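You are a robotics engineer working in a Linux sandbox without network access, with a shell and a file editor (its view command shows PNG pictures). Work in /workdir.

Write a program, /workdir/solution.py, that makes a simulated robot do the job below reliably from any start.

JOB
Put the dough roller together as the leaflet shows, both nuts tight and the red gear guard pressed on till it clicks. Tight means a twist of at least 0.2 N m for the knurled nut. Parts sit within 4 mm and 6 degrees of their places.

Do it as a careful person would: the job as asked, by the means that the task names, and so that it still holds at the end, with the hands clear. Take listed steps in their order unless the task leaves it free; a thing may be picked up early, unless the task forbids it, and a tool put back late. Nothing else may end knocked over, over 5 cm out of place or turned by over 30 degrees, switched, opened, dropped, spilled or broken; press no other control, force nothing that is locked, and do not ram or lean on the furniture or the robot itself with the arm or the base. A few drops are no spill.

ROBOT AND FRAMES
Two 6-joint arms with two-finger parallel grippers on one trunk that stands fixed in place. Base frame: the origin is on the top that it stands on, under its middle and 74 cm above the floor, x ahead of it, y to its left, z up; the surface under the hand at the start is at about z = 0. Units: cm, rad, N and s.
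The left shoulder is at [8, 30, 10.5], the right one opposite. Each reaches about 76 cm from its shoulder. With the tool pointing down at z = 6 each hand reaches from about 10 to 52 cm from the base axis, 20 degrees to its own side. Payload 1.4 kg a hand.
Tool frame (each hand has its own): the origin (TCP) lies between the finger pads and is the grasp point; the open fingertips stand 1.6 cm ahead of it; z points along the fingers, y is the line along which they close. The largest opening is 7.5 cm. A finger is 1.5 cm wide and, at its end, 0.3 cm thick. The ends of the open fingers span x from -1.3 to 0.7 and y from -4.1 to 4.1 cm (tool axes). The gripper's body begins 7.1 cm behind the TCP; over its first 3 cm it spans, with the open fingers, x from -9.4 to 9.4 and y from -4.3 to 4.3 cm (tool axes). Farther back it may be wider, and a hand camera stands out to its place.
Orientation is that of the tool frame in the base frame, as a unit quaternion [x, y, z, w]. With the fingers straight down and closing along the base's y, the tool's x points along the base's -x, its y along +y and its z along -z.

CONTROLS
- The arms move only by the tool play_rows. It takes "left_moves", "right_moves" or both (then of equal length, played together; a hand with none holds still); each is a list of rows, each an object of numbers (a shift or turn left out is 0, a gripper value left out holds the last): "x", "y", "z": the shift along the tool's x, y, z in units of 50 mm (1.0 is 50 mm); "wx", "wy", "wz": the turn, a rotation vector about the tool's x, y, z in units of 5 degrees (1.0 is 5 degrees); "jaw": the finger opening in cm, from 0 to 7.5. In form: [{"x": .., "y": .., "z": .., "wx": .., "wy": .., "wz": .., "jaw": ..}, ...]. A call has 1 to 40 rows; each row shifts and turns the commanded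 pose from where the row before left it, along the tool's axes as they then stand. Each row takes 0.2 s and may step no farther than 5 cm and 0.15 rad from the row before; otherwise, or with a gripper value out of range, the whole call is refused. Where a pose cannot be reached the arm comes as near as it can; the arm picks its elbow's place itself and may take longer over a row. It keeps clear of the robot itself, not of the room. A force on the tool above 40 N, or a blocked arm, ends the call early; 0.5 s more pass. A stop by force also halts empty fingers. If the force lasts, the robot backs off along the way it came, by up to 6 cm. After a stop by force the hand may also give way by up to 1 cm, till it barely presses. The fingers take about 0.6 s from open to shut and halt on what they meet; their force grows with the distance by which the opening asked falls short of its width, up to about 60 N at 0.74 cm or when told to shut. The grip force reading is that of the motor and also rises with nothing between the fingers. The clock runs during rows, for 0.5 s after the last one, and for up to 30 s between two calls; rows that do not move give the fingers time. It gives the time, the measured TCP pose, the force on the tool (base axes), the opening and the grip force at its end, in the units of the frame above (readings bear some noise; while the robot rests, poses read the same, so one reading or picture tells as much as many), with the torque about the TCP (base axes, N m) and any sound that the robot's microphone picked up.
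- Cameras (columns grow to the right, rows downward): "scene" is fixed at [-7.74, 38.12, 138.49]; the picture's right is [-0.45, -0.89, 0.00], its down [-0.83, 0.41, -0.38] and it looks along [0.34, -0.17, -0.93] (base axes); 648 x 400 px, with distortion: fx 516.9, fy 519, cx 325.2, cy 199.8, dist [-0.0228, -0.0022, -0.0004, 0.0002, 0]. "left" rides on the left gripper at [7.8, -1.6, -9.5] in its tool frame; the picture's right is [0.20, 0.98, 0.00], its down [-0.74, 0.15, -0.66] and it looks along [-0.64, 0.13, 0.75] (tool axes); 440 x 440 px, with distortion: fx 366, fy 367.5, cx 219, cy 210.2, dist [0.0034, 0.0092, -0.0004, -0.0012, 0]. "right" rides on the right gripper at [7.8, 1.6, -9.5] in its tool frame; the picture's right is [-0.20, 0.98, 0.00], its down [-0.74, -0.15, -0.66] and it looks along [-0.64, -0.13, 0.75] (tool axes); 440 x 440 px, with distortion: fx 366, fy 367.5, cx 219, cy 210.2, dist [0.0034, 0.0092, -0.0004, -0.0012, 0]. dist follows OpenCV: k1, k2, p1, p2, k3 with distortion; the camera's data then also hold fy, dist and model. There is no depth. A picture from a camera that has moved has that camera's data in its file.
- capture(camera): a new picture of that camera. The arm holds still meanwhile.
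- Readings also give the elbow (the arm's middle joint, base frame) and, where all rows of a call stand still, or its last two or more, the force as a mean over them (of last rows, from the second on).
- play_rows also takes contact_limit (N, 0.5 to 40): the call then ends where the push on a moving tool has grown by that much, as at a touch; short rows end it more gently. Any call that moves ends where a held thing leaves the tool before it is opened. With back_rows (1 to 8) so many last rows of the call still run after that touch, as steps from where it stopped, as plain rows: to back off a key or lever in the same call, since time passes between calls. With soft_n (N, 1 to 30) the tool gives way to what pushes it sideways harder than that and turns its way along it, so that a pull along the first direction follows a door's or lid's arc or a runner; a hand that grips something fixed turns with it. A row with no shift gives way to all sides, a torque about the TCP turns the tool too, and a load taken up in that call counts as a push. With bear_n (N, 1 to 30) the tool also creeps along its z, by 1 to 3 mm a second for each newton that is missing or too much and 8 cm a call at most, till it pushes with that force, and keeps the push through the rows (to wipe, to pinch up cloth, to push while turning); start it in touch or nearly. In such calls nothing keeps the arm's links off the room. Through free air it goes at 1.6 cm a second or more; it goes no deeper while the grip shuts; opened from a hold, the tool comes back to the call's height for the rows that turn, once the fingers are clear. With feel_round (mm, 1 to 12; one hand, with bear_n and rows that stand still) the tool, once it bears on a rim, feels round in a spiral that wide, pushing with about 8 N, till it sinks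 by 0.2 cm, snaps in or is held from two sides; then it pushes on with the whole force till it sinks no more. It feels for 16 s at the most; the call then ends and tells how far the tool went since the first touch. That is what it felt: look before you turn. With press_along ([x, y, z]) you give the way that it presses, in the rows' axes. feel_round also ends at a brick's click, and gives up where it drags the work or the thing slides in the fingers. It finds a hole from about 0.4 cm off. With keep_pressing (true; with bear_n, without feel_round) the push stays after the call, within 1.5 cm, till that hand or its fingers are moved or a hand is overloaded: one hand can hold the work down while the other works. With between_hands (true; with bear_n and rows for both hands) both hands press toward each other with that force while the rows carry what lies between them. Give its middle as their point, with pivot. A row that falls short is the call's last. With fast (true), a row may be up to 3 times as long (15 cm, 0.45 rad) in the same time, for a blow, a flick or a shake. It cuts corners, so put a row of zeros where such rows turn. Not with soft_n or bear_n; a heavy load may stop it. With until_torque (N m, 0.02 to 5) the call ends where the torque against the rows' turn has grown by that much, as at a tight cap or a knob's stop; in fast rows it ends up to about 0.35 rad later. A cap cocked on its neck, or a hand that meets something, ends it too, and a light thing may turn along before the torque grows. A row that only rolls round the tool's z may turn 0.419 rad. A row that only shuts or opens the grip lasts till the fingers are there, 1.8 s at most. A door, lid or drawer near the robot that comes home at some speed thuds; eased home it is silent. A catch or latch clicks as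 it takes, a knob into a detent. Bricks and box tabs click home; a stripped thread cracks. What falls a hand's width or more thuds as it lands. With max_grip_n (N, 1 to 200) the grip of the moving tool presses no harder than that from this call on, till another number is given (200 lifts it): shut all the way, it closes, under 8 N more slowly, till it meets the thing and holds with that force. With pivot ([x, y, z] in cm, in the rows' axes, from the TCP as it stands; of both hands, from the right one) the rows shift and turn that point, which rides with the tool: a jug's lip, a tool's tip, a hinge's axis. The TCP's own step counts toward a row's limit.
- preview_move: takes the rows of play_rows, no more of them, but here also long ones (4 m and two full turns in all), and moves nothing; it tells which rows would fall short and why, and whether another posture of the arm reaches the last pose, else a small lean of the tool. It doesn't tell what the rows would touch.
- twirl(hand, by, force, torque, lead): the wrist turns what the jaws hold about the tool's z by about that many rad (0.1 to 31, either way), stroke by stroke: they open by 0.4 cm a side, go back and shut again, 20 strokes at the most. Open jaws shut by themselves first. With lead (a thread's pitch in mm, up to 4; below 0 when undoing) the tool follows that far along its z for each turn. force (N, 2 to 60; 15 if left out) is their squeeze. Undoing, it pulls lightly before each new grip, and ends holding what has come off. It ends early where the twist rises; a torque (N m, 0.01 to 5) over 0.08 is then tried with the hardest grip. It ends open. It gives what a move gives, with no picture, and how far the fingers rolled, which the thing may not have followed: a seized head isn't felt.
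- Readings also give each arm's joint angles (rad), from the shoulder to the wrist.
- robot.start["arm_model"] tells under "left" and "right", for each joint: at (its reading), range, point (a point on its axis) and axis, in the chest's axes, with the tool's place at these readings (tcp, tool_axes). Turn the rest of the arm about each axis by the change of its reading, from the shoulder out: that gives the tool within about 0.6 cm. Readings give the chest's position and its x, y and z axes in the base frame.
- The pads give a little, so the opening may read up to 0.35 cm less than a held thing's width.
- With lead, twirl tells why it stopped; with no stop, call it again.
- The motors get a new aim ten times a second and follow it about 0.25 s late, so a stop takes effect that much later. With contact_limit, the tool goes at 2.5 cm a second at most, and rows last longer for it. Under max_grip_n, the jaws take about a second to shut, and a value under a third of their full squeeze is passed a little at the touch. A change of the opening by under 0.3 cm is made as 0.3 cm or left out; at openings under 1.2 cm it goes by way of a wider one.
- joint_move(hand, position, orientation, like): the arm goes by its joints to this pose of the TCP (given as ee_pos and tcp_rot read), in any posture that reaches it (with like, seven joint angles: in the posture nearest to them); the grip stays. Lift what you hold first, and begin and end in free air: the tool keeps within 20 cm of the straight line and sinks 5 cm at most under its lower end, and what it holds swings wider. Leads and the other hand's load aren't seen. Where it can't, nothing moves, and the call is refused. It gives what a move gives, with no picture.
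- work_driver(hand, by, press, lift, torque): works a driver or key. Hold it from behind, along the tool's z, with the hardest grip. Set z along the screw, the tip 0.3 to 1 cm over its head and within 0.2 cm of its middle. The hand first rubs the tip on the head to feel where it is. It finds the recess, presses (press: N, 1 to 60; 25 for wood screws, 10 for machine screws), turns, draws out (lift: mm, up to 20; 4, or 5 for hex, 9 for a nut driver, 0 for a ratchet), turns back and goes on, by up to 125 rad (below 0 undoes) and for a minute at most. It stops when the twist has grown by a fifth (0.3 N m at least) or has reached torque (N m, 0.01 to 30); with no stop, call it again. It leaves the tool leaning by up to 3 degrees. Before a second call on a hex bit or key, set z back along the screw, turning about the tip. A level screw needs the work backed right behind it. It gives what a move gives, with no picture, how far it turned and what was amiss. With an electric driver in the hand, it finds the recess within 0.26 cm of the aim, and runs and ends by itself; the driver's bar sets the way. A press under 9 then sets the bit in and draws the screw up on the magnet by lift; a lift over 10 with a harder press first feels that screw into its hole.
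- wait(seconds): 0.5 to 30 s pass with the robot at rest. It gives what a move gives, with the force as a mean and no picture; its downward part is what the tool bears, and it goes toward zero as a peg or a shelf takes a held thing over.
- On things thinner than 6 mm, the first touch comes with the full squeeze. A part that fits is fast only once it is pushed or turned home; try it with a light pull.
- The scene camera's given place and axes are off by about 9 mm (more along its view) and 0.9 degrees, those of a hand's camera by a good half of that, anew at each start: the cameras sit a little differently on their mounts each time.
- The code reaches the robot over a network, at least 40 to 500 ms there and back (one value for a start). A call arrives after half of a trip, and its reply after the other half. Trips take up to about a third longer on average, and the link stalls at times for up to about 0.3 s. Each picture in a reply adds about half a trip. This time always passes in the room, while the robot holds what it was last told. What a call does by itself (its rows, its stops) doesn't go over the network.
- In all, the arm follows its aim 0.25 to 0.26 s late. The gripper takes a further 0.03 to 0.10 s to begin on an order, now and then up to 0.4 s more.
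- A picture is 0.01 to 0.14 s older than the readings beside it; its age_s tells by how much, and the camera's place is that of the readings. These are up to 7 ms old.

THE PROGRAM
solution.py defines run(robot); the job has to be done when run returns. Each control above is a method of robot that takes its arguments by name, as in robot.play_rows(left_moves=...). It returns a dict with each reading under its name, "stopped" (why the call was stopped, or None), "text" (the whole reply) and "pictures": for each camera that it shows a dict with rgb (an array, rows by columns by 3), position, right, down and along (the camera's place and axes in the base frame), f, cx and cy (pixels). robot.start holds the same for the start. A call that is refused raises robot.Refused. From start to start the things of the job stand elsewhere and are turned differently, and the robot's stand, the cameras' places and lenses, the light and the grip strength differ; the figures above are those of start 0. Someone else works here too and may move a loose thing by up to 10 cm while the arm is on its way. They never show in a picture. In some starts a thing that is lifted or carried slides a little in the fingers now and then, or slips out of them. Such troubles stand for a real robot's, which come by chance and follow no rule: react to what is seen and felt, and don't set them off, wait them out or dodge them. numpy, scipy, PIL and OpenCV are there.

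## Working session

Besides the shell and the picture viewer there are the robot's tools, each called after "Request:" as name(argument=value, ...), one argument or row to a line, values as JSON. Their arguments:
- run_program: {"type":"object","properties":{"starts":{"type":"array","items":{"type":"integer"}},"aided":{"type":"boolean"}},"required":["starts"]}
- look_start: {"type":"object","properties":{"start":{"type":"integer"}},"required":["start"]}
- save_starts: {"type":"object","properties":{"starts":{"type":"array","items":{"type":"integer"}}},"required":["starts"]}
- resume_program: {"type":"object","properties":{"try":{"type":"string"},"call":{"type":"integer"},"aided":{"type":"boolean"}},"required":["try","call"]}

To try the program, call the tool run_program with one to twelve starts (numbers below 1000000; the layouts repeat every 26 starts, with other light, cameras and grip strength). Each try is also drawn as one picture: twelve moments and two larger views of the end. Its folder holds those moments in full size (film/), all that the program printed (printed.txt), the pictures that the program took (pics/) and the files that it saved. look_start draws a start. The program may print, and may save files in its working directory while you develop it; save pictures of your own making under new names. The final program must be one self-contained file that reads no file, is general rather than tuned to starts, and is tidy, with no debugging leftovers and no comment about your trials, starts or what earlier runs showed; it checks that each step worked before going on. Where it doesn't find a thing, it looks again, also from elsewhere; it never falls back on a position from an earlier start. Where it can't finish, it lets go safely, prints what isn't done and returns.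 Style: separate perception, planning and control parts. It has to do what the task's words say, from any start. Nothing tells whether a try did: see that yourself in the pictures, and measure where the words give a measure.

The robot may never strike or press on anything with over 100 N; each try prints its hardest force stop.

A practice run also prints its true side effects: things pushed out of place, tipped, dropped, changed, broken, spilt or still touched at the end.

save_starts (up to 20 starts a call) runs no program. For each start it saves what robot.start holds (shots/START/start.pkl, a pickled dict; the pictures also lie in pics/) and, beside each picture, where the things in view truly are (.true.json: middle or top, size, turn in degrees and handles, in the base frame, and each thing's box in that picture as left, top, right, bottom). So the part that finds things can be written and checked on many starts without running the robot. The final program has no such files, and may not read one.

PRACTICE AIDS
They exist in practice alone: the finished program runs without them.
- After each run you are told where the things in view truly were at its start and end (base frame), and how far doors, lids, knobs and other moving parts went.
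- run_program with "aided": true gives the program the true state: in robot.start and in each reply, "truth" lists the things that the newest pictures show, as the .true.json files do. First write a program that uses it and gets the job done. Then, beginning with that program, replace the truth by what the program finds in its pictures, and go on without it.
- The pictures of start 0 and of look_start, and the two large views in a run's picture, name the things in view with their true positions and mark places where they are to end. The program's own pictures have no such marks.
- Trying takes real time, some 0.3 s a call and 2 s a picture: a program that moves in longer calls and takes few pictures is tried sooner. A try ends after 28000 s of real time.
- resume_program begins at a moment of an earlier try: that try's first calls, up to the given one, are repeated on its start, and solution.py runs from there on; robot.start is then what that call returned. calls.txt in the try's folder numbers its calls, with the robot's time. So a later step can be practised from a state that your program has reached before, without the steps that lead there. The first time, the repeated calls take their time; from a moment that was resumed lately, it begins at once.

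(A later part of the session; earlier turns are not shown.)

```bash
cd /workdir; cat src/a_geometry.py src/b_kinematics.py src/c_parts.py
```

```text
"""Assembles the dough roller as its leaflet shows.

Lengths are in cm, angles in rad, forces in N. A pose is a 4 x 4 matrix.
"""
import collections
import functools
import itertools
from dataclasses import dataclass, field

import cv2
import numpy as np
from scipy.optimize import least_squares, linear_sum_assignment
from scipy.sparse.csgraph import dijkstra
from scipy.spatial import ConvexHull, cKDTree
from scipy.spatial.transform import Rotation

# ======================================================================================
# Geometry
# ======================================================================================

UP = np.array([0.0, 0.0, 1.0])
DEG = np.pi / 180


def rot_x(a):
    c, s = np.cos(a), np.sin(a)
    return np.array([[1, 0, 0], [0, c, -s], [0, s, c]])


def rot_y(a):
    c, s = np.cos(a), np.sin(a)
    return np.array([[c, 0, s], [0, 1, 0], [-s, 0, c]])


def rot_z(a):
    c, s = np.cos(a), np.sin(a)
    return np.array([[c, -s, 0], [s, c, 0], [0, 0, 1]])


def rot_of(vector):
    return cv2.Rodrigues(np.asarray(vector, float))[0]


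def rotvec(R):
    return Rotation.from_matrix(R).as_rotvec()


def pose(position=(0, 0, 0), R=None):
    T = np.eye(4)
    T[:3, 3] = position
    if R is not None:
        T[:3, :3] = R
    return T


def flat_pose(x, y, yaw, z=0.0):
    return pose((x, y, z), rot_z(yaw))


def inv(T):
    return pose(-T[:3, :3].T @ T[:3, 3], T[:3, :3].T)


def apply(T, points):
    return np.asarray(points, float) @ T[:3, :3].T + T[:3, 3]


def shifted(T, shift):
    return pose(T[:3, 3] + shift, T[:3, :3])


def turned(T, about, yaw):
    """T turned about the upright line through a point."""
    return pose(about, rot_z(yaw)) @ shifted(T, -about)


def nudged(T, step):
    """T moved by a shift and a rotation vector, both in its own axes."""
    return T @ pose(step[:3], rot_of(step[3:]))


def step_to(A, B):
    """The step that nudges A into B."""
    D = inv(A) @ B
    return np.r_[D[:3, 3], rotvec(D[:3, :3])]


def blend(A, B, t):
    return nudged(A, t * step_to(A, B))


def distance(A, B):
    step = step_to(A, B)
    return np.linalg.norm(step[:3]), np.linalg.norm(step[3:])


def yaw_of(T):
    return np.arctan2(T[1, 0], T[0, 0])


def tilt_of(T):
    return np.arccos(np.clip(T[2, 2], -1, 1))


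def wrapped(angle, period=2 * np.pi):
    return (angle + period / 2) % period - period / 2


def unit(v):
    return v / np.maximum(np.linalg.norm(v, axis=-1, keepdims=True), 1e-12)


def orthonormal(M):
    U, _, V = np.linalg.svd(M)
    return U @ V


class Solid:
    """A convex body between two rings of corners; a smooth one has no edges along its side."""

    def __init__(self, low, high, paint, smooth=False):
        self.low, self.high = np.array(low, float), np.array(high, float)
        self.paint, self.smooth = paint, smooth
        self.corners = np.vstack([self.low, self.high])
        self.middle = self.corners.mean(0)
        self.radius = np.linalg.norm(self.corners - self.middle, axis=1).max()
        ahead_low, ahead_high = np.roll(self.low, -1, 0), np.roll(self.high, -1, 0)
        sides = np.cross(ahead_high - self.low, self.high - ahead_low)
        ends = [np.cross(ring, np.roll(ring, -1, 0)).sum(0) for ring in (self.low, self.high)]
        anchors = np.vstack([(self.low + ahead_high) / 2, self.low[:1], self.high[:1]])
        normals = unit(np.vstack([sides] + ends))
        self.normals = normals * np.sign(((anchors - self.middle) * normals).sum(1))[:, None]
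        self.offsets = (self.corners @ self.normals.T).max(0)

    def depth(self, points):
        """How far the points lie outside (below 0: inside)."""
        return (points @ self.normals.T - self.offsets).max(-1)

    def entry(self, eye, rays):
        """The multiple of each ray at which it enters, or infinity."""
        gap = self.offsets - self.normals @ eye
        rate = rays @ self.normals.T
        rate = np.where(np.abs(rate) < 1e-12, 1e-12, rate)
        t = gap / rate
        enter = np.where(rate < 0, t, -np.inf).max(1)
        leave = np.where(rate > 0, t, np.inf).min(1)
        return np.where((enter < leave) & (leave > 0), enter, np.inf)

    def moved(self, T):
        return Solid(apply(T, self.low), apply(T, self.high), self.paint, self.smooth)


def ring(outline, axis, at):
    return np.insert(np.array(outline, float), axis, at, axis=1)


def prism(outline, axis, start, end, paint):
    return Solid(ring(outline, axis, start), ring(outline, axis, end), paint)


def box(xs, ys, zs, paint):
    return prism([(xs[0], ys[0]), (xs[1], ys[0]), (xs[1], ys[1]), (xs[0], ys[1])], 2, *zs, paint)


def circle(centre, radius, sides=24):
    a = np.arange(sides) * 2 * np.pi / sides
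    return np.array(centre) + radius * np.c_[np.cos(a), np.sin(a)]


def rod(centre, radius, axis, start, end, paint, end_radius=None, sides=24):
    return Solid(ring(circle(centre, radius, sides), axis, start),
                 ring(circle(centre, end_radius or radius, sides), axis, end), paint, smooth=True)


class Shape:
    """A rigid body made of convex solids, with points spread along the edges that a picture shows."""

    def __init__(self, solids, marks=(), spacing=0.15, like=None):
        self.solids = solids
        self.corners = np.vstack([s.corners for s in solids])
        self.low, self.high = self.corners.min(0), self.corners.max(0)
        self.middle = (self.low + self.high) / 2
        self.radius = np.linalg.norm(self.corners - self.middle, axis=1).max()
        starts, ends, sides, drawn = [], [], [], []
        for s in solids:
            count = len(s.low)
            starts += [s.low, s.high, s.low]
            ends += [np.roll(s.low, -1, 0), np.roll(s.high, -1, 0), s.high]
            beside = np.stack([np.roll(s.normals[:count], 1, 0), s.normals[:count]], 1)
            sides += [np.zeros((2 * count, 2, 3)), beside * s.smooth]
            drawn += [False] * (3 * count)
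        for outline in marks:
            starts.append(outline)
            ends.append(np.roll(outline, -1, 0))
            sides.append(np.zeros((len(outline), 2, 3)))
            drawn += [True] * len(outline)
        starts, ends, sides = np.vstack(starts), np.vstack(ends), np.vstack(sides)
        spans = ends - starts
        if like is None:
            counts = np.maximum(1, np.round(np.linalg.norm(spans, axis=1) / spacing)).astype(int)
            edge = np.repeat(np.arange(len(counts)), counts)
            share = np.concatenate([(np.arange(n) + 0.5) / n for n in counts])
            true = np.array(drawn)[edge] | self._on_edge(
                starts[edge] + share[:, None] * spans[edge], unit(spans[edge]), sides[edge].any((1, 2)))
            self.edge, self.share = edge[true], share[true]
        else:
            self.edge, self.share = like.edge, like.share
        self.points = starts[self.edge] + self.share[:, None] * spans[self.edge]
        self.tangents = unit(spans[self.edge])
        self.sides = sides[self.edge]
        self.smooth = self.sides.any((1, 2))

    def _on_edge(self, points, tangents, smooth):
        """False where an edge of one solid is buried in the body or lies in a flat face of it."""
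        u = unit(np.cross(tangents, [0.31, 0.57, 0.76]))
        v = np.cross(tangents, u)
        inside = np.zeros(len(points), int)
        for a in np.arange(16) * np.pi / 8:
            inside += self.depth(points + 0.01 * (np.cos(a) * u + np.sin(a) * v)) < 0
        return (inside < 15) & (smooth | (inside != 8))

    def depth(self, points):
        return np.min([s.depth(points) for s in self.solids], 0)

    def cast(self, eye, rays):
        """For each ray from the eye, the multiple at which it meets the body, and which solid it meets."""
        nearest, which = np.full(len(rays), np.inf), np.full(len(rays), -1)
        ways = unit(rays)
        for k, s in enumerate(self.solids):
            to = s.middle - eye
            near = np.flatnonzero(to @ to - (ways @ to) ** 2 < s.radius ** 2)
            if len(near):
                t = s.entry(eye, rays[near])
                closer = t < nearest[near]
                nearest[near[closer]], which[near[closer]] = t[closer], k
        return nearest, which

    def hides(self, eye, points, slack=0.0):
        rays = points - eye
        return self.cast(eye, rays)[0] < 1 - slack / np.linalg.norm(rays, axis=1)

    def seen_from(self, eye):
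        """The indices of the edge points that the body itself leaves in view."""
        facing = np.einsum('nij,nj->ni', self.sides, self.points - eye)
        index = np.flatnonzero(~self.smooth | (facing[:, 0] * facing[:, 1] < 0))
        return index[~self.hides(eye, self.points[index], 0.05)]


# ======================================================================================
# The robot's build
# ======================================================================================

SIDES = {'left': 1, 'right': -1}
JOINT_RANGE = np.array([[-2.58, 3.01], [-1.53, 2.05], [0.27, 3.05], [-1.535, 1.535], [0.035, 3.1], [-2.059, 2.059]])
UPPER_ARM, FOREARM, WRIST = 26.4, np.array([24.5, 0.0, 6.0]), 7.4
HAND = np.array([-4.4, 0.0, -16.63])
DOWN = np.diag([-1.0, 1.0, -1.0])
FULL_OPENING = 7.5
FINGERTIP = 1.64


def other_side(side):
    return 'left' if side == 'right' else 'right'


def shoulder(side):
    return np.array([6.0, 30.0 * SIDES[side], 10.495])


def turns(axis, angles):
    """A stack of rotations about one of the three axes."""
    c, s = np.cos(angles), np.sin(angles)
    R = np.zeros(np.shape(angles) + (3, 3))
    i, j = (axis + 1) % 3, (axis + 2) % 3
    R[..., axis, axis], R[..., i, i], R[..., j, j], R[..., j, i], R[..., i, j] = 1, c, c, s, -s
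    return R


def chain(side, q):
    """The tool's pose and the places of shoulder, elbow and the two wrist joints, for one or many postures."""
    q, s = np.moveaxis(np.asarray(q, float), -1, 0), SIDES[side]
    R = turns(2, -s * q[0])
    joints = [shoulder(side) + R @ [2.0, 0, 0]]
    for angle, link in ((q[1], [0, 0, UPPER_ARM]), (q[2] - np.pi / 2, FOREARM), (q[3] - np.pi / 2, [0, 0, -WRIST])):
        R = R @ turns(1, angle)
        joints.append(joints[-1] + R @ link)
    R = R @ turns(0, s * (q[4] - np.pi / 2)) @ turns(2, s * q[5])
    T = np.zeros(R.shape[:-2] + (4, 4))
    T[..., :3, :3], T[..., :3, 3], T[..., 3, 3] = R @ DOWN, joints[-1] + R @ HAND, 1
    return T, np.stack(joints, -2)


def tool_at(side, q):
    return chain(side, q)[0]


def posture_for(side, T):
    """The joint angles for one or many tool poses; not a number where the arm is too short."""
    s, R = SIDES[side], T[..., :3, :3] @ DOWN
    wrist = T[..., :3, 3] - R @ HAND - shoulder(side)
    bearing = np.arctan2(wrist[..., 1], wrist[..., 0])
    R = turns(2, -bearing) @ R
    roll = -np.arcsin(np.clip(R[..., 1, 2], -1, 1))
    pitch, spin = np.arctan2(R[..., 0, 2], R[..., 2, 2]), np.arctan2(R[..., 1, 0], R[..., 1, 1])
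    out = np.hypot(wrist[..., 0], wrist[..., 1]) - 2 + WRIST * np.sin(pitch)
    up = wrist[..., 2] + WRIST * np.cos(pitch)
    fore = np.linalg.norm(FOREARM)
    cosine = (out ** 2 + up ** 2 - UPPER_ARM ** 2 - fore ** 2) / (2 * UPPER_ARM * fore)
    bend = np.arccos(np.where(np.abs(cosine) <= 1, cosine, np.nan))
    lean = np.arctan2(out, up) - np.arctan2(fore * np.sin(bend), UPPER_ARM + fore * np.cos(bend))
    elbow = bend + np.arctan2(FOREARM[2], FOREARM[0])
    return np.stack([-s * bearing, lean, elbow, pitch + np.pi - lean - elbow, np.pi / 2 + s * roll, s * spin], -1)


def leeway(q):
    """How far a posture is from the nearest end of a joint's range."""
    return np.nan_to_num(np.minimum(q - JOINT_RANGE[:, 0], JOINT_RANGE[:, 1] - q).min(-1), nan=-1.0)


def pointing(yaw, pitch=0.0):
    """The tool's axes with the fingers down, leaning by the pitch toward the yaw's direction."""
    return rot_z(yaw) @ DOWN @ rot_y(-pitch)


# Sections through a finger: z, its two bounds in x, and its inner and outer face beyond half the opening.
FINGER_SECTIONS = np.array([
    [1.64, -0.405, 0.662, 0.0, 0.28], [0.5, -1.473, 0.667, 0.0, 0.49], [-0.8, -2.627, 0.671, 0.063, 0.697],
    [-2.0, -3.725, 0.676, 0.142, 1.137], [-3.2, -4.803, 0.681, 0.214, 1.651], [-4.4, -6.553, 0.685, 0.299, 2.141],
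    [-5.5, -8.583, 0.69, 0.225, 2.653]])


@functools.lru_cache(200)
def fingers(opening):
    solids = []
    for s in (-1, 1):
        rings = [ring([(x, s * (opening / 2 + y)) for x, y in ((x0, y0), (x1, y0), (x1, y1), (x0, y1))], 2, z)
                 for z, x0, x1, y0, y1 in FINGER_SECTIONS]
        solids += [Solid(low, high, 'hand') for low, high in zip(rings, rings[1:])]
    return Shape(solids, spacing=0.12)


def beam(start, end, half_width):
    """A box around the line between two points."""
    along = unit(np.array(end, float) - start)
    u = unit(np.cross(along, [0.01, 0.02, 1.0]))
    square = half_width * (circle((0, 0), 1.08, 8) @ [u, np.cross(along, u)])
    return Solid(start + square - along * half_width * 0.7, end + square + along * half_width * 0.7, 'arm')


def hand_solids(side, opening):
    """The gripper with its camera, in the tool's axes."""
    y = -1.6 * SIDES[side]
    wide = max(4.3, opening / 2 + 2.7)
    return fingers(round(opening, 1)).solids + [
        box((-9.4, 0.7), (-4.3, 4.3), (-10.1, -6.3), 'hand'), rod((-4.4, 0), 3.4, 2, -20, -10.1, 'hand', sides=8),
        box((6.2, 9.4), (y - 1.6, y + 1.6), (-11.8, -8.2), 'hand'), beam(np.array([-2, 0, -13.5]), np.array([7, y, -11.2]), 1.0)
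    ] + [box((-9.2, 0.7), (s * opening / 2, s * wide), (-7.1, -5.5), 'hand') for s in BOTH]


def arm_solids(side, q, opening):
    T, joints = chain(side, q)
    plane = rot_z(-SIDES[side] * q[0])
    bend = joints[1] + plane @ rot_y(q[1] + q[2] - np.pi / 2) @ (FOREARM * UP)
    motor = joints[3] + plane @ rot_y(q[1:4].sum() - np.pi) @ [6.0, 0, 0]
    line = [*joints[:2], bend, *joints[2:], motor]
    links = [beam(a, b, width) for a, b, width in zip(line, line[1:], (4.2, 5.2, 4.2, 3.6, 3.4))]
    return links + [solid.moved(T) for solid in hand_solids(side, opening)]


FEET = Shape([box((2.5, 9.5), (y - 9.95, y + 9.95), (0, 0.2), 'arm') for y in (-30, 30)] + [rod((0, 0), 5.0, 2, 0, 4, 'arm')], spacing=0.5)
COLUMNS = [rod(shoulder(side)[:2], 4.8, 2, 0, 14, 'arm', sides=12) for side in SIDES]
MAST = [beam(4 * UP, np.array([-16, 0, 56]), 3.0), beam(np.array([-16, 0, 56]), np.array([-9, 0, 72]), 3.0),
        box((-16, -5), (-6, 6), (62, 75), 'arm')]


@functools.lru_cache(200)
def hand_balls(side, opening):
    """The hand as a cluster of balls (x, y, z, radius), which is how the robot keeps it clear of itself."""
    tip, front, back = np.array([[0.2, 0, 1.15, 0.4], [0.15, 1.85, -6.3, 0.9], [-8.5, 1.45, -6.3, 1.3]]) + [0, opening / 2, 0, 0]
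    half = np.vstack([np.linspace(tip, front, 6), np.linspace(tip, back, 8)[1:], np.linspace(front, back, 5)[1:-1],
                      np.linspace([-6.65, 0.8, -8.45, 3.25], [-0.45, 3.8, -8.35, 0.7], 4)])
    camera = np.vstack([np.linspace([0.7, -1, -13.6, 0.6], [8.5, -1.85, -11.6, 1.75], 5), [8.1, -1.75, -10.2, 1.25]])
    return np.vstack([half, half * [1, -1, 1, 1], camera * [1, SIDES[side], 1, 1], np.linspace([-4.4, 0, -11, 3.2], [-4.1, 0, -17, 3.5], 3)])


def capsule_gaps(points, start, end, radius, end_radius=None):
    along = end - start
    share = np.clip(((points - start) * along).sum(-1) / (along * along).sum(-1), 0, 1)
    return np.linalg.norm(points - start - share[..., None] * along, axis=-1) - radius - share * ((end_radius or radius) - radius)


def body_gaps(points, side, postures, other):
    """How far points, a cloud for each posture of one arm, are from the zones that the robot keeps clear round its feet,
    its mast, that arm's upper part and the other arm in its posture (if None, only its shoulder)."""
    x, y, z = np.moveaxis(points, -1, 0)
    gaps = [np.linalg.norm(np.maximum(0, [np.abs(x - 5.9) - 1.05, np.abs(np.abs(y) - 30) - 8.25, z - 4.15]), axis=0) - 3.0,
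            np.maximum(np.hypot(x, y) - 5.05, z - 4.95), capsule_gaps(points, np.array([3, 0, 3.6]), np.array([-19, 0, 55]), 2.0)]
    for name, q in ((side, postures), (other_side(side), None if other is None else other[None])):
        if q is None:
            gaps.append(capsule_gaps(points, shoulder(name), shoulder(name) + UPPER_ARM * UP, 5.5))
            continue
        tool, joints = chain(name, q)
        plane, joints = turns(2, -SIDES[name] * q[:, 0]), joints[:, :, None]
        motor = [shoulder(name) + (plane @ [1.1, s * 2.0, -0.8])[:, None] for s in BOTH]
        gaps += [capsule_gaps(points, *motor, 3.95), capsule_gaps(points, joints[:, 0], joints[:, 1], 4.25, 3.45)]
        if name != side:
            gaps += [capsule_gaps(points, joints[:, 1], joints[:, 2], 6.5), capsule_gaps(points, joints[:, 2], tool[:, None, :3, 3], 11.0)]
    return np.min(gaps, 0)


# ======================================================================================
# The things on the table, and the leaflet's steps
# ======================================================================================

BOTH = (-1, 1)
UPRIGHT_X, UPRIGHT_TOP, STUD_Y, STUD_TOP, SLOT_FLOOR = 7.1, 11.19, -2.5, 13.8, 4.5
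WING_TOP, PLATE_Y, PLATE_PIN_TOP, BASE_TOP, BLOCK_TOP = 7.39, 6.61, 8.6, 1.4, 2.8
NUT_WIDTH = 2.7
HALF_TURN = pose(R=rot_z(np.pi))


@dataclass(eq=False)
class Grip:
    """The tool's pose in a part's axes, the part's width there, and how much the grip is disliked."""
    pose: np.ndarray
    width: float
    cost: float


@dataclass(eq=False)
class Kind:
    """`twins` are the turns that leave it looking the same, `usual` the ways it is laid out, `rests` the ways it can lie
    on the bare table, and `behind` is what stands unseen behind it. `turning` holds the grips for setting it upright."""
    name: str
    shape: Shape
    count: int = 1
    twins: list = field(default_factory=lambda: [np.eye(4)])
    rests: list = field(default_factory=lambda: [np.eye(4)])
    grips: list = field(default_factory=list)
    turning: list = field(default_factory=list)
    usual: list = None
    round_about: int = None
    behind: list = field(default_factory=list)

    def __post_init__(self):
        self.usual = self.usual or self.rests[:1]
        self.ways = self.usual + [rest for rest in self.rests if rest is not self.usual[0]]

    def is_upright(self, T):
        return not self.turning or max((T @ twin)[2, 2] for twin in self.twins) > 0.8

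    def period(self, rest):
        """The least turn on the table after which it looks the same, when it lies in this way."""
        if self.round_about is not None and abs(rest[2, self.round_about]) > 0.99:
            return 1e-3
        return np.pi if self.round_about is None and len(self.twins) > 1 and abs(rest[2, 2]) > 0.999 else 2 * np.pi

    def twin_nearest(self, T, other):
        """The pose that looks like T and is turned most like the other pose."""
        if self.round_about is None:
            return max((T @ twin for twin in self.twins), key=lambda t: np.trace(t[:3, :3].T @ other[:3, :3]))
        D = T[:3, :3].T @ other[:3, :3]
        i, j = (self.round_about + 1) % 3, (self.round_about + 2) % 3
        return T @ pose(R=turns(self.round_about, np.arctan2(D[j, i] - D[i, j], D[i, i] + D[j, j])))


def lying(shape, *rotations):
    return [pose((0, 0, -(shape.corners @ R.T)[:, 2].min()), R) for R in rotations]


def grips_at(tip, across, toward, width, cost=0.0, pitches=(0, 10, 20, 30, 40, -10, -20, -30)):
    """Grips that close along `across` with the fingertips at `tip`, pointing about along `toward`."""
    grips = []
    across, toward = np.array(across, float), np.array(toward, float)
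    for s, pitch in itertools.product(BOTH, pitches):
        R = np.c_[np.cross(s * across, toward), s * across, toward] @ rot_y(-pitch * DEG)
        point = np.array(tip) - toward * 0.5 * abs(np.sin(pitch * DEG))
        grips.append(Grip(pose(point - R @ [0.13, 0, FINGERTIP], R), width, cost + (pitch / 20) ** 2 + (pitch < 0) * 0.3))
    return grips


def grips_round(point, across, toward, width, angles=(37.5, 52.5)):
    """Grips that close along `across` with the pads on a point, at these angles from `toward` and its quarter turns."""
    return [Grip(pose(point, np.c_[np.cross(s * across, toward), s * across, toward] @ rot_y((a + quarter) * DEG))
                 @ pose((0, 0, 0.6 - FINGERTIP)), width, 0.8) for s in BOTH for a in angles for quarter in range(0, 360, 90)]


X, Y, Z = np.eye(3)
ON_SIDE, ON_FACE, UPSIDE_DOWN = rot_x(np.pi / 2), rot_y(np.pi / 2), rot_x(np.pi)


def frame_kind():
    solids = [box((-9.89, 12.39), (-8.39, 8.39), (0.16, 1.38), 'blue'), box((9.0, 11.04), (-2.15, 2.15), (1.38, BLOCK_TOP), 'red')]
    for x in (-UPRIGHT_X, UPRIGHT_X):
        xs = (x - 0.776, x + 0.776)
        solids += [box(xs, (-3.565, 3.565), (1.38, 4.48), 'blue'),
                   rod((x, STUD_Y), 0.26, 2, UPRIGHT_TOP, STUD_TOP, 'steel', sides=12),
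                   rod((x, -STUD_Y), 0.26, 2, UPRIGHT_TOP, 12.2, 'steel', sides=12)]
        for s in BOTH:
            wing = [(s * 3.565, 4.07), (s * 3.565, WING_TOP), (s * 8.775, WING_TOP), (s * 8.775, 6.7)]
            solids += [box(xs, (s * 1.338, s * 3.565), (4.48, UPRIGHT_TOP), 'blue'), prism(wing, 0, *xs, 'blue'),
                       rod((x, s * PLATE_Y), 0.26, 2, WING_TOP, PLATE_PIN_TOP, 'steel', sides=12)]
    label = ring([(-5.04, -8.03), (5.04, -8.03), (5.04, -6.0), (-5.04, -6.0)], 2, 1.38)
    return Kind('frame', Shape(solids, [label], 0.25))


def bearing_kind(name, height, paint, tips):
    floor, solids = height - 1.44, []
    for xs, half in (((-1.2, -0.89), 1.79), ((-0.89, 0.89), 1.23), ((0.89, 1.2), 1.79)):
        solids.append(box(xs, (-half, half), (0.04, floor), paint))
        for s in BOTH:
            outline = [(0.675, floor), (half, floor), (half, height - 0.03), (0.855, height - 0.03), (0.675, height - 0.36)]
            solids.append(prism(np.array(outline) * [s, 1], 0, *xs, paint))
    shape = Shape(solids, spacing=0.1)
    grips = [grip for y, z, cost in tips for grip in grips_at((0, y, z), X, -Z, 2.4, cost)]
    grips += [grip for x in (-1.05, 1.05) for grip in grips_at((x, 0, tips[0][1]), Y, -Z, 3.6, 2.0)]
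    turning = grips_round((0, 0, min(height / 2, floor - 0.1)), X, -Z, 2.4) + grips_round(shape.middle, Y, -Z, 3.6)
    return Kind(name, shape, 2, [np.eye(4), HALF_TURN], lying(shape, np.eye(3), ON_SIDE, ON_FACE, UPSIDE_DOWN), grips, turning)


def roll_kind(name, wheel):
    solids = [rod((0, 0), 2.0, 0, -5.58, 5.58, 'steel', sides=32), rod((0, 0), 2.2, 0, 9.4, 10.4, 'white'),
              rod((0, 0), 0.6, 0, -11.7 if wheel else -8.6, 9.4, 'steel', sides=16)]
    solids += [rod((0, 0), 2.0, 0, s * 5.58, s * 5.78, 'steel', 1.8, sides=32) for s in BOTH]
    if wheel:
        solids.append(rod((0, 0), 3.92, 0, -12.75, -11.7, 'black', sides=32))
    grips = [grip for x in (0, -1.2, 1.2, -2.4, 2.4) for grip in grips_at((x, 0, -1.0), Y, -Z, 4.0, 0.25 * x * x)]
    twins = [pose(R=rot_x(a * DEG)) for a in (0, 15, -15, 30, -30, 45, -45)]
    shape = Shape(solids)
    return Kind(name, shape, 1, twins, lying(shape, rot_y((4.4 if wheel else -0.7) * DEG)), grips, usual=[pose((0, 0, 4.6))], round_about=0)


def cap_kind():
    holes = [ring(circle((0, s * STUD_Y), 0.378, 16), 2, z) for s in BOTH for z in (0, 1.2)]
    shape = Shape([box((-0.89, 0.89), (-3.785, 3.785), (0, 1.2), 'steel')], holes, 0.1)
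    grips = [grip for y, cost in ((STUD_Y, 0), (-STUD_Y, 0.5)) for grip in grips_at((0, y, 0.2), X, -Z, 1.8, cost)]
    turning = grips_round((0, 2.9, 0.6), X, -Z, 1.8) + grips_round((0, 3.1, 0.6), Z, X, 1.2)
    twins = [turn @ flip for turn in (np.eye(4), HALF_TURN) for flip in (np.eye(4), pose((0, 0, 1.2), UPSIDE_DOWN))]
    return Kind('cap', shape, 2, twins, lying(shape, np.eye(3), ON_FACE, ON_SIDE), grips, turning)


def nut_kind():
    solids = [rod((0, 0), 0.75, 2, 0, 0.62, 'brass'), rod((0, 0), 1.394, 2, 0.62, 1.57, 'brass', sides=32),
              rod((0, 0), 0.837, 2, 1.69, 1.7, 'steel')]
    shape = Shape(solids, [ring(circle((0, 0), 0.327), 2, z) for z in (0, 1.7)], 0.08)
    twins = [pose(R=rot_z(a * DEG)) for a in range(0, 360, 20)]
    return Kind('nut', shape, 2, twins, lying(shape, np.eye(3), UPSIDE_DOWN, ON_FACE), grips_at((0, 0, 0.35), Y, -Z, NUT_WIDTH)[:8],
                grips_round((0, 0, 1.05), Y, -Z, NUT_WIDTH)[:8], round_about=2)


def guard_kind():
    shape = Shape([box((0.99, 1.23), (-2.77, 2.77), (0, 11.88), 'red'), box((-1.23, 1.23), (-2.77, 2.77), (11.64, 11.88), 'red')]
                  + [box((-1.23, 1.23), (s * 2.53, s * 2.77), (0, 11.88), 'red') for s in BOTH])
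    grips = [grip for x, z, cost in ((0.2, 9.6, 0), (0.6, 10.4, 0.5), (0.2, 8.0, 0.5), (0.9, 10.8, 1.2))
             for grip in grips_at((x, 0, z), Y, -Z, 5.6, cost, range(-70, 50, 10))]
    grips += [grip for s in BOTH for grip in grips_at((0, s * 1.9, 10.9), X, -Z, 2.5, 2.0, range(-30, 70, 10))]
    turning = [grip for z in (1.8, 6.0, 10.0) for grip in grips_round((0.2, 0, z), Y, -Z, 5.6, range(0, 90, 15))]
    turning += [grip for s in BOTH for grip in grips_round((0, s * 2.3, 11.2), X, -Z, 2.5, range(0, 90, 15))]
    rests = lying(shape, np.eye(3), ON_FACE, ON_FACE.T, ON_SIDE, ON_SIDE.T, UPSIDE_DOWN)
    return Kind('guard', shape, 1, rests=rests, grips=grips, turning=turning)


def plate_kind():
    holes = [ring(circle((s * UPRIGHT_X, 0), 0.39, 16), 2, 0.48) for s in BOTH]
    shape = Shape([box((-8, 8), (-2.5, 2.5), (0.02, 0.48), 'white')]
                  + [box((s * 5.41, s * 5.78), (-2.5, 2.5), (0.48, 1.68), 'white') for s in BOTH], holes)
    grips = [grip for x in (0, -1.5, 1.5) for grip in grips_at((x, 0, 0.04), Y, -Z, 5.0, 0.6 + 0.3 * x * x)]
    grips += [grip for s in BOTH for y in (0, -1.0, 1.0, -2.0, 2.0)
              for grip in grips_at((s * 5.6, y, 0.68), X, -Z, 0.4, 0.3 * y * y, (0, 10, 20, 27, 32, 36, 40, -10, -20))]
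    usual = lying(shape, np.eye(3), rot_x(15 * DEG), rot_y(7 * DEG)) + [pose(1.2 * UP)]
    return Kind('plate', shape, 2, [np.eye(4), HALF_TURN], usual[:1], grips, usual=usual)


def roll_rest_kind():
    solids = [box((-8.5, 8.5), (-6, 6), (0, 0.4), 'brown')]
    for x, y in itertools.product((-6.9, 6.9), (-4.5, 4.5)):
        solids.append(box((x - 0.5, x + 0.5), (y - 1.2, y + 1.2), (0.4, 4.0), 'brown'))
        solids += [box((x - 0.5, x + 0.5), (y + s * 0.7, y + s * 1.2), (4.0, 4.8), 'brown') for s in BOTH]
    return Kind('roll rest', Shape(solids, spacing=0.3), twins=[np.eye(4), HALF_TURN])


def plate_rest_kind():
    solids = [box((s * 3.5, s * 4.5), (-7.2, 7.2), (0, 1.2), 'brown') for s in BOTH] + [box((-3.5, 3.5), (-0.5, 0.5), (0, 0.8), 'brown')]
    return Kind('plate rest', Shape(solids, spacing=0.3), twins=[np.eye(4), HALF_TURN])


def leaflet_kind():
    sheet = prism([(0, 0), (0.6, 0), (13.6, 26.5), (13, 26.7)], 0, -21, 21, 'steel')
    prop = prism([(8, 15), (19.5, 0), (8, 0)], 0, -19, 19, 'steel')
    return Kind('leaflet', Shape([sheet], spacing=0.6), behind=[prop, box((-150, 150), (19, 40), (0, 150), 'wall')])


FRAME, CAP, NUT, GUARD, PLATE = frame_kind(), cap_kind(), nut_kind(), guard_kind(), plate_kind()
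SHORT_BEARING = bearing_kind('short bearing', 2.4, 'brass', [(0, 0.22, 0), (1.2, 0.9, 1.0), (-1.2, 0.9, 1.0)])
TALL_BEARING = bearing_kind('tall bearing', 4.2, 'black', [(0, 1.7, 0)])
PLAIN_ROLL, WHEEL_ROLL = roll_kind('plain roll', False), roll_kind('handwheel roll', True)
ROLL_REST, PLATE_REST, LEAFLET = roll_rest_kind(), plate_rest_kind(), leaflet_kind()
ROLLING_PIN = Kind('rolling pin', Shape([rod((0, 2.75), 2.75, 0, -13, 13, 'wood'), rod((0, 2.75), 1.3, 0, -21, 21, 'wood')], spacing=0.5),
                   twins=[np.eye(4), HALF_TURN])
BY_SIZE = [[LEAFLET], [FRAME], [WHEEL_ROLL, PLAIN_ROLL, PLATE], [GUARD], [ROLL_REST], [PLATE_REST], [ROLLING_PIN],
           [CAP, TALL_BEARING, SHORT_BEARING, NUT]]


@dataclass(eq=False)
class Step:
    """A part's place in the frame's axes. `way` holds the shifts from that place, in their order, through which the
    part comes to it; at the last one it is still free. `catch` is how far above its place a thread or clip stops it."""
    kind: Kind
    seat: np.ndarray
    way: list
    catch: float = 0.0


def straight_down(kind, x, y, z, *levels, catch=0.0):
    return Step(kind, pose((x, y, z)), [UP * (level - z) for level in levels], catch)


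# The steps in the leaflet's order; those within one list may come in either order.
ENDS = (-UPRIGHT_X, UPRIGHT_X)
STAGES = [
    [straight_down(SHORT_BEARING, x, 0, SLOT_FLOOR, UPRIGHT_TOP + 0.45) for x in ENDS],
    [straight_down(PLAIN_ROLL, 0, 0, SLOT_FLOOR + 1.56, UPRIGHT_TOP + 1.2, SLOT_FLOOR + 4.6)],
    [straight_down(TALL_BEARING, x, 0, SLOT_FLOOR + 2.4, UPRIGHT_TOP + 0.45) for x in ENDS],
    [straight_down(WHEEL_ROLL, 0, 0, SLOT_FLOOR + 5.76, UPRIGHT_TOP + 1.9)],
    [straight_down(CAP, x, 0, UPRIGHT_TOP, STUD_TOP + 0.4) for x in ENDS],
    [straight_down(NUT, x, STUD_Y, UPRIGHT_TOP + 1.2, STUD_TOP + 0.4, catch=0.6) for x in ENDS],
    [Step(GUARD, pose((10.2, 0, BASE_TOP)), [np.array([2.6, 0, 1.8]), np.array([0, 0, 1.8])], catch=0.5)],
    [straight_down(PLATE, 0, s * PLATE_Y, WING_TOP, PLATE_PIN_TOP + 0.45) for s in BOTH]]


@dataclass(eq=False)
class Thing:
    """Something on the table. `exact` tells that a hand's camera has measured it since it last moved."""
    kind: Kind
    pose: np.ndarray
    exact: bool = False

    @property
    def middle(self):
        return apply(self.pose, self.kind.shape.middle)

    @property
    def lowest(self):
        return apply(self.pose, self.kind.shape.corners)[:, 2].min()

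    @property
    def bulk(self):
        """The solids to keep clear of."""
        return [solid.moved(self.pose) for solid in self.kind.shape.solids + self.kind.behind]
```

```bash
cd /workdir; cat src/d_edges.py src/d_tints.py
```

```text
# ======================================================================================
# Perception: pictures, and fitting a shape's edges to them
# ======================================================================================

class Picture:
    """A camera's picture. `veil` marks the pixels in which the robot itself is in the way."""

    def __init__(self, shot):
        self.focal = np.array([shot['f'], shot.get('fy', shot['f'])])
        self.centre = np.array([shot['cx'], shot['cy']])
        self.lens = np.array(shot.get('dist', np.zeros(5)), float)
        self.pose = pose(shot['position'], orthonormal(np.c_[shot['right'], shot['down'], shot['along']]))
        self.rgb = np.asarray(shot['rgb'])
        self.size = np.array(self.rgb.shape[1::-1])
        self.smooth = cv2.GaussianBlur(self.rgb.astype(np.float32), (0, 0), 0.8)
        self.slope_x = cv2.Scharr(self.smooth, -1, 1, 0) / 32
        self.slope_y = cv2.Scharr(self.smooth, -1, 0, 1) / 32
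        self.grain = 1.5 + 0.03 * self.smooth.mean(-1)
        self.veil = np.zeros(self.rgb.shape[:2], np.uint8)

    def halved(self):
        small = Picture(dict(f=self.focal[0] / 2, fy=self.focal[1] / 2, cx=self.centre[0] / 2 - 0.25, cy=self.centre[1] / 2 - 0.25,
                             dist=self.lens, rgb=cv2.resize(self.rgb, self.size // 2, interpolation=cv2.INTER_AREA),
                             **dict(zip(('right', 'down', 'along', 'position'), self.pose[:3].T))))
        small.veil = self.veil[::2, ::2].copy()
        return small

    def local(self, T):
        return inv(self.pose) @ T

    def pixels(self, points):
        """Where points, given in the camera's axes, show."""
        depth = np.maximum(points[..., 2], 0.5)
        x, y = np.clip(points[..., 0] / depth, -2, 2), np.clip(points[..., 1] / depth, -2, 2)
        k1, k2, p1, p2, k3 = self.lens
        r = x * x + y * y
        gain = 1 + r * (k1 + r * (k2 + r * k3))
        return np.stack([x * gain + 2 * p1 * x * y + p2 * (r + 2 * x * x),
                         y * gain + p1 * (r + 2 * y * y) + 2 * p2 * x * y], -1) * self.focal + self.centre

    def rays(self, pixels):
        matrix = np.array([[self.focal[0], 0, self.centre[0]], [0, self.focal[1], self.centre[1]], [0, 0, 1]])
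        flat = cv2.undistortPoints(np.array(pixels, float).reshape(-1, 1, 2), matrix, self.lens).reshape(-1, 2)
        return np.c_[flat, np.ones(len(flat))]

    def project(self, points):
        return self.pixels(apply(inv(self.pose), points))

    def on_plane(self, pixels, height=0.0):
        rays = self.rays(pixels) @ self.pose[:3, :3].T
        return self.pose[:3, 3] + rays * (height - self.pose[2, 3]) / np.minimum(rays[:, 2:], -0.02)

    def shows(self, pixels, border=3):
        inside = ((pixels >= border) & (pixels <= self.size - 1 - border)).all(-1)
        column, row = np.moveaxis(np.clip(np.round(pixels), 0, self.size - 1).astype(int), -1, 0)
        return inside & (self.veil[row, column] == 0)

    def silhouette(self, solids, T, grow=0):
        """The pixels that solids at the pose T (in the camera's axes) cover."""
        mask = np.zeros_like(self.veil)
        for solid in solids:
            corners = apply(T, solid.corners)
            if corners[:, 2].max() > 1:
                hull = cv2.convexHull(np.round(self.pixels(corners) * 16).astype(np.int32))
                cv2.fillConvexPoly(mask, hull, 1, shift=4)
        return cv2.dilate(mask, disc(grow)) if grow else mask

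    def edge_maps(self):
        """For eight directions, how near each pixel is to an edge across that direction."""
        maps = []
        for a in np.arange(8) * np.pi / 8:
            across = np.linalg.norm(self.slope_x * np.cos(a) + self.slope_y * np.sin(a), axis=-1)
            along = np.linalg.norm(self.slope_y * np.cos(a) - self.slope_x * np.sin(a), axis=-1)
            edge = saturated(np.maximum(0, across - 1.5 * along) / self.grain) * (self.veil == 0)
            maps.append(cv2.GaussianBlur(edge.astype(np.float32), (0, 0), 2.0))
        return maps


def disc(radius):
    return cv2.getStructuringElement(cv2.MORPH_ELLIPSE, (2 * radius + 1, 2 * radius + 1))


def saturated(strength):
    return strength ** 2 / (1 + strength ** 2)


def sampled(image, pixels):
    return cv2.remap(image, pixels[..., 0].astype(np.float32), pixels[..., 1].astype(np.float32),
                     cv2.INTER_LINEAR, borderMode=cv2.BORDER_REPLICATE)


def firmness(*spreads):
    """The information matrix of a pose that is known to these spreads along and about its own axes."""
    return np.diag(1 / np.array(spreads, float) ** 2)


def carried(information, D):
    """The information about a pose T, as information about the pose T @ D."""
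    R, (x, y, z) = D[:3, :3], D[:3, 3]
    A = np.block([[R, np.array([[0, -z, y], [z, 0, -x], [-y, x, 0]]) @ R], [np.zeros((3, 3)), R]])
    return A.T @ information @ A


@dataclass
class Fit:
    pose: np.ndarray
    support: float = 0.0
    count: int = 0
    information: np.ndarray = field(default_factory=lambda: np.zeros((6, 6)))


class EdgeFitter:
    """Finds the pose of a shape, in the camera's axes, at which its edges lie on those of a picture."""

    def __init__(self, picture, shape, screens=(), keep=None):
        self.picture, self.shape, self.screens, self.keep = picture, shape, screens, keep

    def in_view(self, T):
        index = self.shape.seen_from(inv(T)[:3, 3])
        points = apply(T, self.shape.points[index])
        index = index[(points[:, 2] > 2) & self.picture.shows(self.picture.pixels(points))]
        for screen, place in self.screens:
            local = inv(place)
            index = index[~screen.hides(local[:3, 3], apply(local @ T, self.shape.points[index]), 0.1)]
        return self.keep(self, T, index) if self.keep else index

    def layout(self, T, index):
        """The pixels of the edge points, and the directions across their edges."""
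        points = apply(T, self.shape.points[index])
        pixels = self.picture.pixels(points)
        along = unit(self.picture.pixels(points + 0.01 * self.shape.tangents[index] @ T[:3, :3].T) - pixels)
        return pixels, along[:, ::-1] * [-1, 1]

    def offsets(self, pixels, across, blur):
        """For each edge point, how far off the picture's edge lies, and how sure that is."""
        picture, reach = self.picture, max(2.5, 2.5 * blur)
        steps = np.arange(-reach, reach + 0.01, 0.5 if blur < 3 else 1.0)
        probes = pixels[:, None] + steps[None, :, None] * across[:, None]
        gx, gy = sampled(picture.slope_x, probes), sampled(picture.slope_y, probes)
        nx, ny = across[:, None, :1], across[:, None, 1:]
        slope, skew = np.linalg.norm(gx * nx + gy * ny, axis=-1), np.linalg.norm(gy * nx - gx * ny, axis=-1)
        point, k = np.nonzero((slope[:, 1:-1] > slope[:, :-2]) & (slope[:, 1:-1] >= slope[:, 2:]))
        before, peak, after = slope[point, k], slope[point, k + 1], slope[point, k + 2]
        at = steps[k + 1] + (steps[1] - steps[0]) * (before - after) / np.minimum(2 * (before - 2 * peak + after), -1e-6)
        found = pixels[point] + at[:, None] * across[point]
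        weight = saturated(np.maximum(0, peak - 2 * skew[point, k + 1]) / sampled(picture.grain, probes)[point, k + 1])
        weight *= np.exp(-0.5 * (at / blur) ** 2) * picture.shows(found)
        if blur <= 2 and len(point):
            rival = cKDTree(pixels).query(found)[1]
            nearest = np.abs(((found - pixels[rival]) * across[rival]).sum(1))
            weight *= np.exp(-2 * np.maximum(0, np.abs(at) - nearest) ** 2)
        total = np.bincount(point, weight, len(pixels))
        return np.bincount(point, weight * at, len(pixels)) / (total + 1e-9), total / (total + 0.15)

    def jacobian(self, T, index, across):
        points = apply(T, self.shape.points[index])
        scaled = across * self.picture.focal / points[:, 2:]
        shift = np.c_[scaled, -(scaled * points[:, :2]).sum(1) / points[:, 2]] @ T[:3, :3]
        return np.c_[shift, np.cross(self.shape.points[index], shift)]

    def slide(self, T, reach):
        """T, turned about the camera so that the edges as a whole shift to their best place within reach."""
        index = self.in_view(T)
        if len(index) < 10:
            return T
        pixels, across = self.layout(T, index)
        bins = np.round(np.arctan2(across[:, 1], across[:, 0]) / np.pi * 8).astype(int) % 8
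        score = np.zeros((2 * reach + 1, 2 * reach + 1), np.float32)
        padded = [np.pad(edges, reach) for edges in self.picture.edge_maps]
        for (column, row), k in zip(np.round(pixels).astype(int), bins):
            score += padded[k][row:row + 2 * reach + 1, column:column + 2 * reach + 1]
        shift = np.array(np.unravel_index(score.argmax(), score.shape)[::-1]) - reach
        before, after = unit(self.picture.rays([pixels.mean(0), pixels.mean(0) + shift]))
        return pose(R=rot_of(np.cross(before, after))) @ T

    def refine(self, T, expected, trust, blurs=(5, 3, 2, 1.4, 1, 0.8)):
        """Goes from T to the best fit, held toward the expected pose by the information matrix `trust`."""
        fit = Fit(T)
        for blur in blurs:
            index = self.in_view(T)
            if len(index) < 10:
                return Fit(T)
            for _ in range(3):
                pixels, across = self.layout(T, index)
                offset, sure = self.offsets(pixels, across, blur)
                J = self.jacobian(T, index, across)
                weighted = J * (sure / blur ** 2 / 4)[:, None]
                information = weighted.T @ J
                T = nudged(T, np.linalg.solve(information + trust, weighted.T @ offset + trust @ step_to(T, expected)))
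            fit = Fit(T, sure.mean(), len(index), information)
        return fit


def finger_outline(fitter, T, index):
    """Of the fingers' edge points, those on the outline of their front part."""
    pixels, across = fitter.layout(T, index)
    eye, free = inv(T)[:3, 3], np.zeros(len(index), bool)
    for s in (-1, 1):
        free |= fitter.shape.cast(eye, fitter.picture.rays(pixels + s * across) @ T[:3, :3])[1] < 0
    return index[free & (pixels[:, 1] < 345) & (fitter.shape.points[index, 2] > -4.6)]


MOUNT_TRUST = firmness(0.3, 0.3, 0.6, 0.006, 0.006, 0.006)


def finger_fit(picture, given, opening):
    """The tool's pose in the axes of its own camera, from the fingers in a picture."""
    fitter = EdgeFitter(picture, fingers(round(opening, 2)), keep=finger_outline)
    weak = carried(MOUNT_TRUST, inv(given)) / 4
    return fitter.refine(fitter.slide(inv(given), 22), inv(given), weak, (8, 5, 3, 2, 1.4, 1, 0.8))


def find_mount(given, fits):
    """The camera's true pose on the tool, from its given pose and several finger fits."""
    total, pull = MOUNT_TRUST.copy(), np.zeros(6)
    for fit in fits:
        if fit.support > 0.6:
            information = carried(fit.information, inv(fit.pose))
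            total += information
            pull += (information + MOUNT_TRUST / 4) @ step_to(given, inv(fit.pose))
    return nudged(given, np.linalg.solve(total, pull))


# ======================================================================================
# Perception: finding things by their paint and outline
# ======================================================================================

# A pixel's tint is its brightness, warmth and yellowness, as logarithms and less those of the table around it.
# For each paint: its mean tint, the spreads, and how brightness and yellowness rise with warmth.
PAINTS = {
    'table': ((0.0, 0.0, 0.0), (0.06, 0.045, 0.009), (-1.3, 0.07)),
    'shade': ((-0.2, 0.02, 0.0), (0.2, 0.05, 0.011), (-1.0, 0.08)),
    'wood': ((0.08, 0.12, -0.01), (0.11, 0.045, 0.01), (-0.5, 0.1)),
    'brown': ((-0.63, 0.15, -0.05), (0.22, 0.09, 0.023), (-1.1, 0.1)),
    'brass': ((-0.42, 0.53, 0.17), (0.19, 0.33, 0.027), (-0.74, 0.3)),
    'red': ((-0.59, 0.56, -0.42), (0.18, 0.24, 0.12), (-0.5, 0.0)),
    'blue': ((-0.4, -1.0, -0.11), (0.2, 0.2, 0.022), (0.86, 0.0)),
    'black': ((-1.1, -0.27, -0.06), (0.32, 0.19, 0.022), (0.0, 0.15)),
    'steel': ((0.03, -0.36, -0.05), (0.26, 0.12, 0.016), (-1.2, 0.13)),
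    'white': ((0.33, -0.44, -0.055), (0.16, 0.07, 0.012), (-1.6, 0.1))}


def tints_of(picture):
    """The picture's tints. The table is the most common warm colour, and the light on it changes slowly."""
    r, g, b = np.moveaxis(np.log(cv2.GaussianBlur(picture.rgb.astype(np.float32), (0, 0), 0.6) + 4), -1, 0)
    tint = np.stack([(r + g + b) / 3, r - b, g - (r + b) / 2], -1)
    warm = (np.abs(tint[..., 1] - 0.65) < 0.27) & (np.abs(tint[..., 2] - 0.08) < 0.07) & (picture.veil == 0)
    tint -= np.median(tint[warm], 0) if warm.sum() > 200 else np.float32([4.85, 0.62, 0.08])
    for spread, tolerance in ((40, 0.14), (14, 0.07)):
        weight = warm * np.exp(-0.5 * ((tint / np.float32([0.3, tolerance, 0.025])) ** 2).sum(-1))
        sums = cv2.GaussianBlur(np.dstack([tint * weight[..., None], weight]), (0, 0), spread)
        tint -= sums[..., :3] / (sums[..., 3:] + 0.01)
    return tint


def paint_scores(tint):
    """For each paint, the log odds of each pixel against its showing whatever else. `around` is for the bare table."""
    density = {}
    for paint, (mean, spread, (brighter, yellower)) in PAINTS.items():
        off = tint - np.float32(mean)
        off -= off[..., 1:2] * np.float32([brighter, 0, yellower])
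        density[paint] = (1 + ((off / np.float32(spread)) ** 2).sum(-1) / 8) ** -5.5 / float(np.prod(spread))
    bare = 0.75 * density['table'] + 0.25 * density['shade']
    anything = bare + 0.01 * sum(density.values()) + 0.05
    return {paint: np.log(np.clip(value / anything, 0.1, 50)) for paint, value in {**density, 'around': bare}.items()}


def table_outline(picture, tint, known):
    """The corners of the table that the robot stands on, as far as a picture from above shows it."""
    bare = cv2.morphologyEx(((paint_scores(tint)['around'] > -0.7) & known).astype(np.uint8), cv2.MORPH_OPEN, disc(4))
    patch = cv2.connectedComponents(bare)[1]
    rows, columns = np.nonzero(bare)
    places = picture.on_plane(np.c_[columns, rows])[:, :2]
    own = np.isin(patch[rows, columns], patch[rows, columns][np.linalg.norm(places - [25, 0], axis=1) < 50])
    return cv2.convexHull(places[own].astype(np.float32))[:, 0]


def depth_within(outline, places):
    """How far places on the table's plane lie inside a convex outline."""
    sides = ConvexHull(outline).equations
    return -(places[..., :2] @ sides[:, :2].T + sides[:, 2]).max(-1)


@dataclass(eq=False)
class Find:
    """`score` sums the log odds over the thing's area, `quality` is their mean, and `seen` is the share of it in view."""
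    kind: Kind
    pose: np.ndarray
    score: float = 0.0
    quality: float = 0.0
    seen: float = 0.0


class Finder:
    """Finds things in a picture's tints, leaving out the pixels that other things have claimed."""

    GOOD, BAND = 0.55, 4

    def __init__(self, picture, tint, known, outline):
        self.picture, self.scores = picture, paint_scores(tint)
        self.scores['known'] = np.ones_like(self.scores['around'])
        grid = np.stack(np.meshgrid(*(np.arange(0, n, 2) for n in picture.size)), -1)
        on_table = depth_within(outline, picture.on_plane(grid.reshape(-1, 2))).reshape(grid.shape[:2]) > 0
        self.leave_out(~(known & on_table.repeat(2, 0).repeat(2, 1)))
        self.scores['around'][self.scores['known'] == 0] = -0.6
        self.leave_out(np.pad(np.zeros(picture.size[::-1] - 2, bool), 1, constant_values=True))

    def leave_out(self, mask):
        for scores in self.scores.values():
            scores[mask] = 0

    def claim(self, thing):
        grow = 5 if thing.kind is LEAFLET else 2
        self.leave_out(self.picture.silhouette(thing.kind.shape.solids + thing.kind.behind[:1], self.picture.local(thing.pose), grow) > 0)

    def scale_at(self, point):
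        return self.picture.focal[0] / max(8.0, np.linalg.norm(point - self.picture.pose[:3, 3]))

    def stamp(self, kind, T):
        """A corner pixel, and from there on what share of each pixel the thing's paints and a band around it cover."""
        solids = kind.shape.solids
        corners = apply(T, kind.shape.corners)
        pixels = self.picture.project(corners).clip(-0.3 * self.picture.size, 1.3 * self.picture.size)
        corner = np.floor(pixels.min(0)).astype(int) - self.BAND
        size = np.ceil(pixels.max(0)).astype(int) + self.BAND + 1 - corner
        cuts = np.cumsum([len(solid.corners) for solid in solids])[:-1]
        outlines = np.split(np.round(((pixels - corner) * 3 + 1) * 4).astype(np.int32), cuts)
        paints, canvas = list(dict.fromkeys(solid.paint for solid in solids)), np.zeros(3 * size[::-1], np.uint8)
        for k in np.argsort([heights.max() for heights in np.split(corners[:, 2], cuts)]):
            cv2.fillConvexPoly(canvas, cv2.convexHull(outlines[k]), 1 + paints.index(solids[k].paint), shift=2)
        masks = {paint: cv2.resize(np.float32(canvas == k + 1), size, interpolation=cv2.INTER_AREA) for k, paint in enumerate(paints)}
        whole = sum(masks.values())
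        masks['around'] = cv2.dilate(whole, disc(self.BAND - 1)) - cv2.dilate(whole, disc(1))
        return corner, masks, whole

    def match(self, kind, T, reach):
        """The best place within `reach` cm for a thing turned as in T."""
        middle = apply(T, kind.shape.middle)
        scale = self.scale_at(middle)
        reach = int(np.ceil(reach * scale))
        corner, masks, whole = self.stamp(kind, T)
        size = np.array(whole.shape[::-1])
        centre = corner + (size - 1) / 2
        scores = sum(cv2.matchTemplate(cv2.getRectSubPix(self.scores[paint], size + 2 * reach, centre), mask, cv2.TM_CCORR)
                     for paint, mask in masks.items())
        shift = np.array(cv2.minMaxLoc(scores)[3]) - reach
        moved = self.picture.on_plane([self.picture.project(middle) + shift], middle[2])[0]
        seen, area = (cv2.getRectSubPix(self.scores['known'], size, centre + shift) * whole).sum(), whole.sum() + 1e-6
        return Find(kind, shifted(T, moved - middle), scores.max() / scale ** 2, scores.max() / max(seen, 0.5 * area), seen / area)

    def finds_at(self, kind, pixel, reach, rests):
        """For each way of lying, the turn and place near a pixel that fit best; the best first."""
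        finds = []
        for rest in rests:
            middle = apply(rest, kind.shape.middle)
            place = self.picture.on_plane([pixel], middle[2])[0]
            start, step = shifted(rest, place - middle), min(20 * DEG, 1.8 / kind.shape.radius)
            best = max((self.match(kind, turned(start, place, yaw), reach) for yaw in np.arange(0, kind.period(rest), step)),
                       key=lambda find: find.score)
            for turn in (step / 2, step / 4):
                best = max((self.match(kind, turned(best.pose, apply(best.pose, kind.shape.middle), yaw), 0.8) for yaw in (0, -turn, turn)),
                           key=lambda find: find.score)
            best.score *= 1.0 if rest is kind.usual[0] else 0.9
            finds.append(best)
        return sorted(finds, key=lambda find: -find.score)

    def spots(self, kind):
        """The few pixels around which the most of a kind's main paint lies."""
        shape, scale = kind.shape, self.scale_at(self.picture.on_plane([self.picture.size / 2])[0])
        paint = np.maximum(self.scores[shape.solids[0].paint], 0)
        amount = cv2.GaussianBlur(paint, (0, 0), 0.3 * scale * (shape.high - shape.low)[:2].min())
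        window = np.ones([2 * int(0.4 * scale * shape.radius) + 3] * 2, np.uint8)
        rows, columns = np.nonzero((amount == cv2.dilate(amount, window)) & (amount > 0.25))
        strongest = np.argsort(-amount[rows, columns])[:int(np.clip(30 / shape.radius, 1, 5))]
        return list(zip(columns[strongest], rows[strongest]))

    def search(self, wanted, tumbled, refuted=()):
        """Finds as many of the wanted kinds as it can, big things first, but none where it has been refuted.
        The tumbled kinds may lie any way up."""
        wanted, found = list(wanted), []
        for group in BY_SIZE:
            finds = {}
            while kinds := [kind for kind in group if kind in wanted]:
                finds = {(kind, spot): self.match(kind, finds[kind, spot].pose, 0.5) if (kind, spot) in finds else
                         self.finds_at(kind, spot, 0.55 * kind.shape.radius + 0.3, kind.ways if kind in tumbled else kind.usual[:1])[0]
                         for kind in kinds for spot in self.spots(kind)}
                good = [find for find in finds.values() if find.quality > self.GOOD
                        and not any(thing.kind is find.kind and distance(thing.pose, find.pose)[0] < 1.5 for thing in refuted)]
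                if not good:
                    break
                found.append(max(good, key=lambda find: find.score))
                wanted.remove(found[-1].kind)
                self.claim(found[-1])
        return found
```

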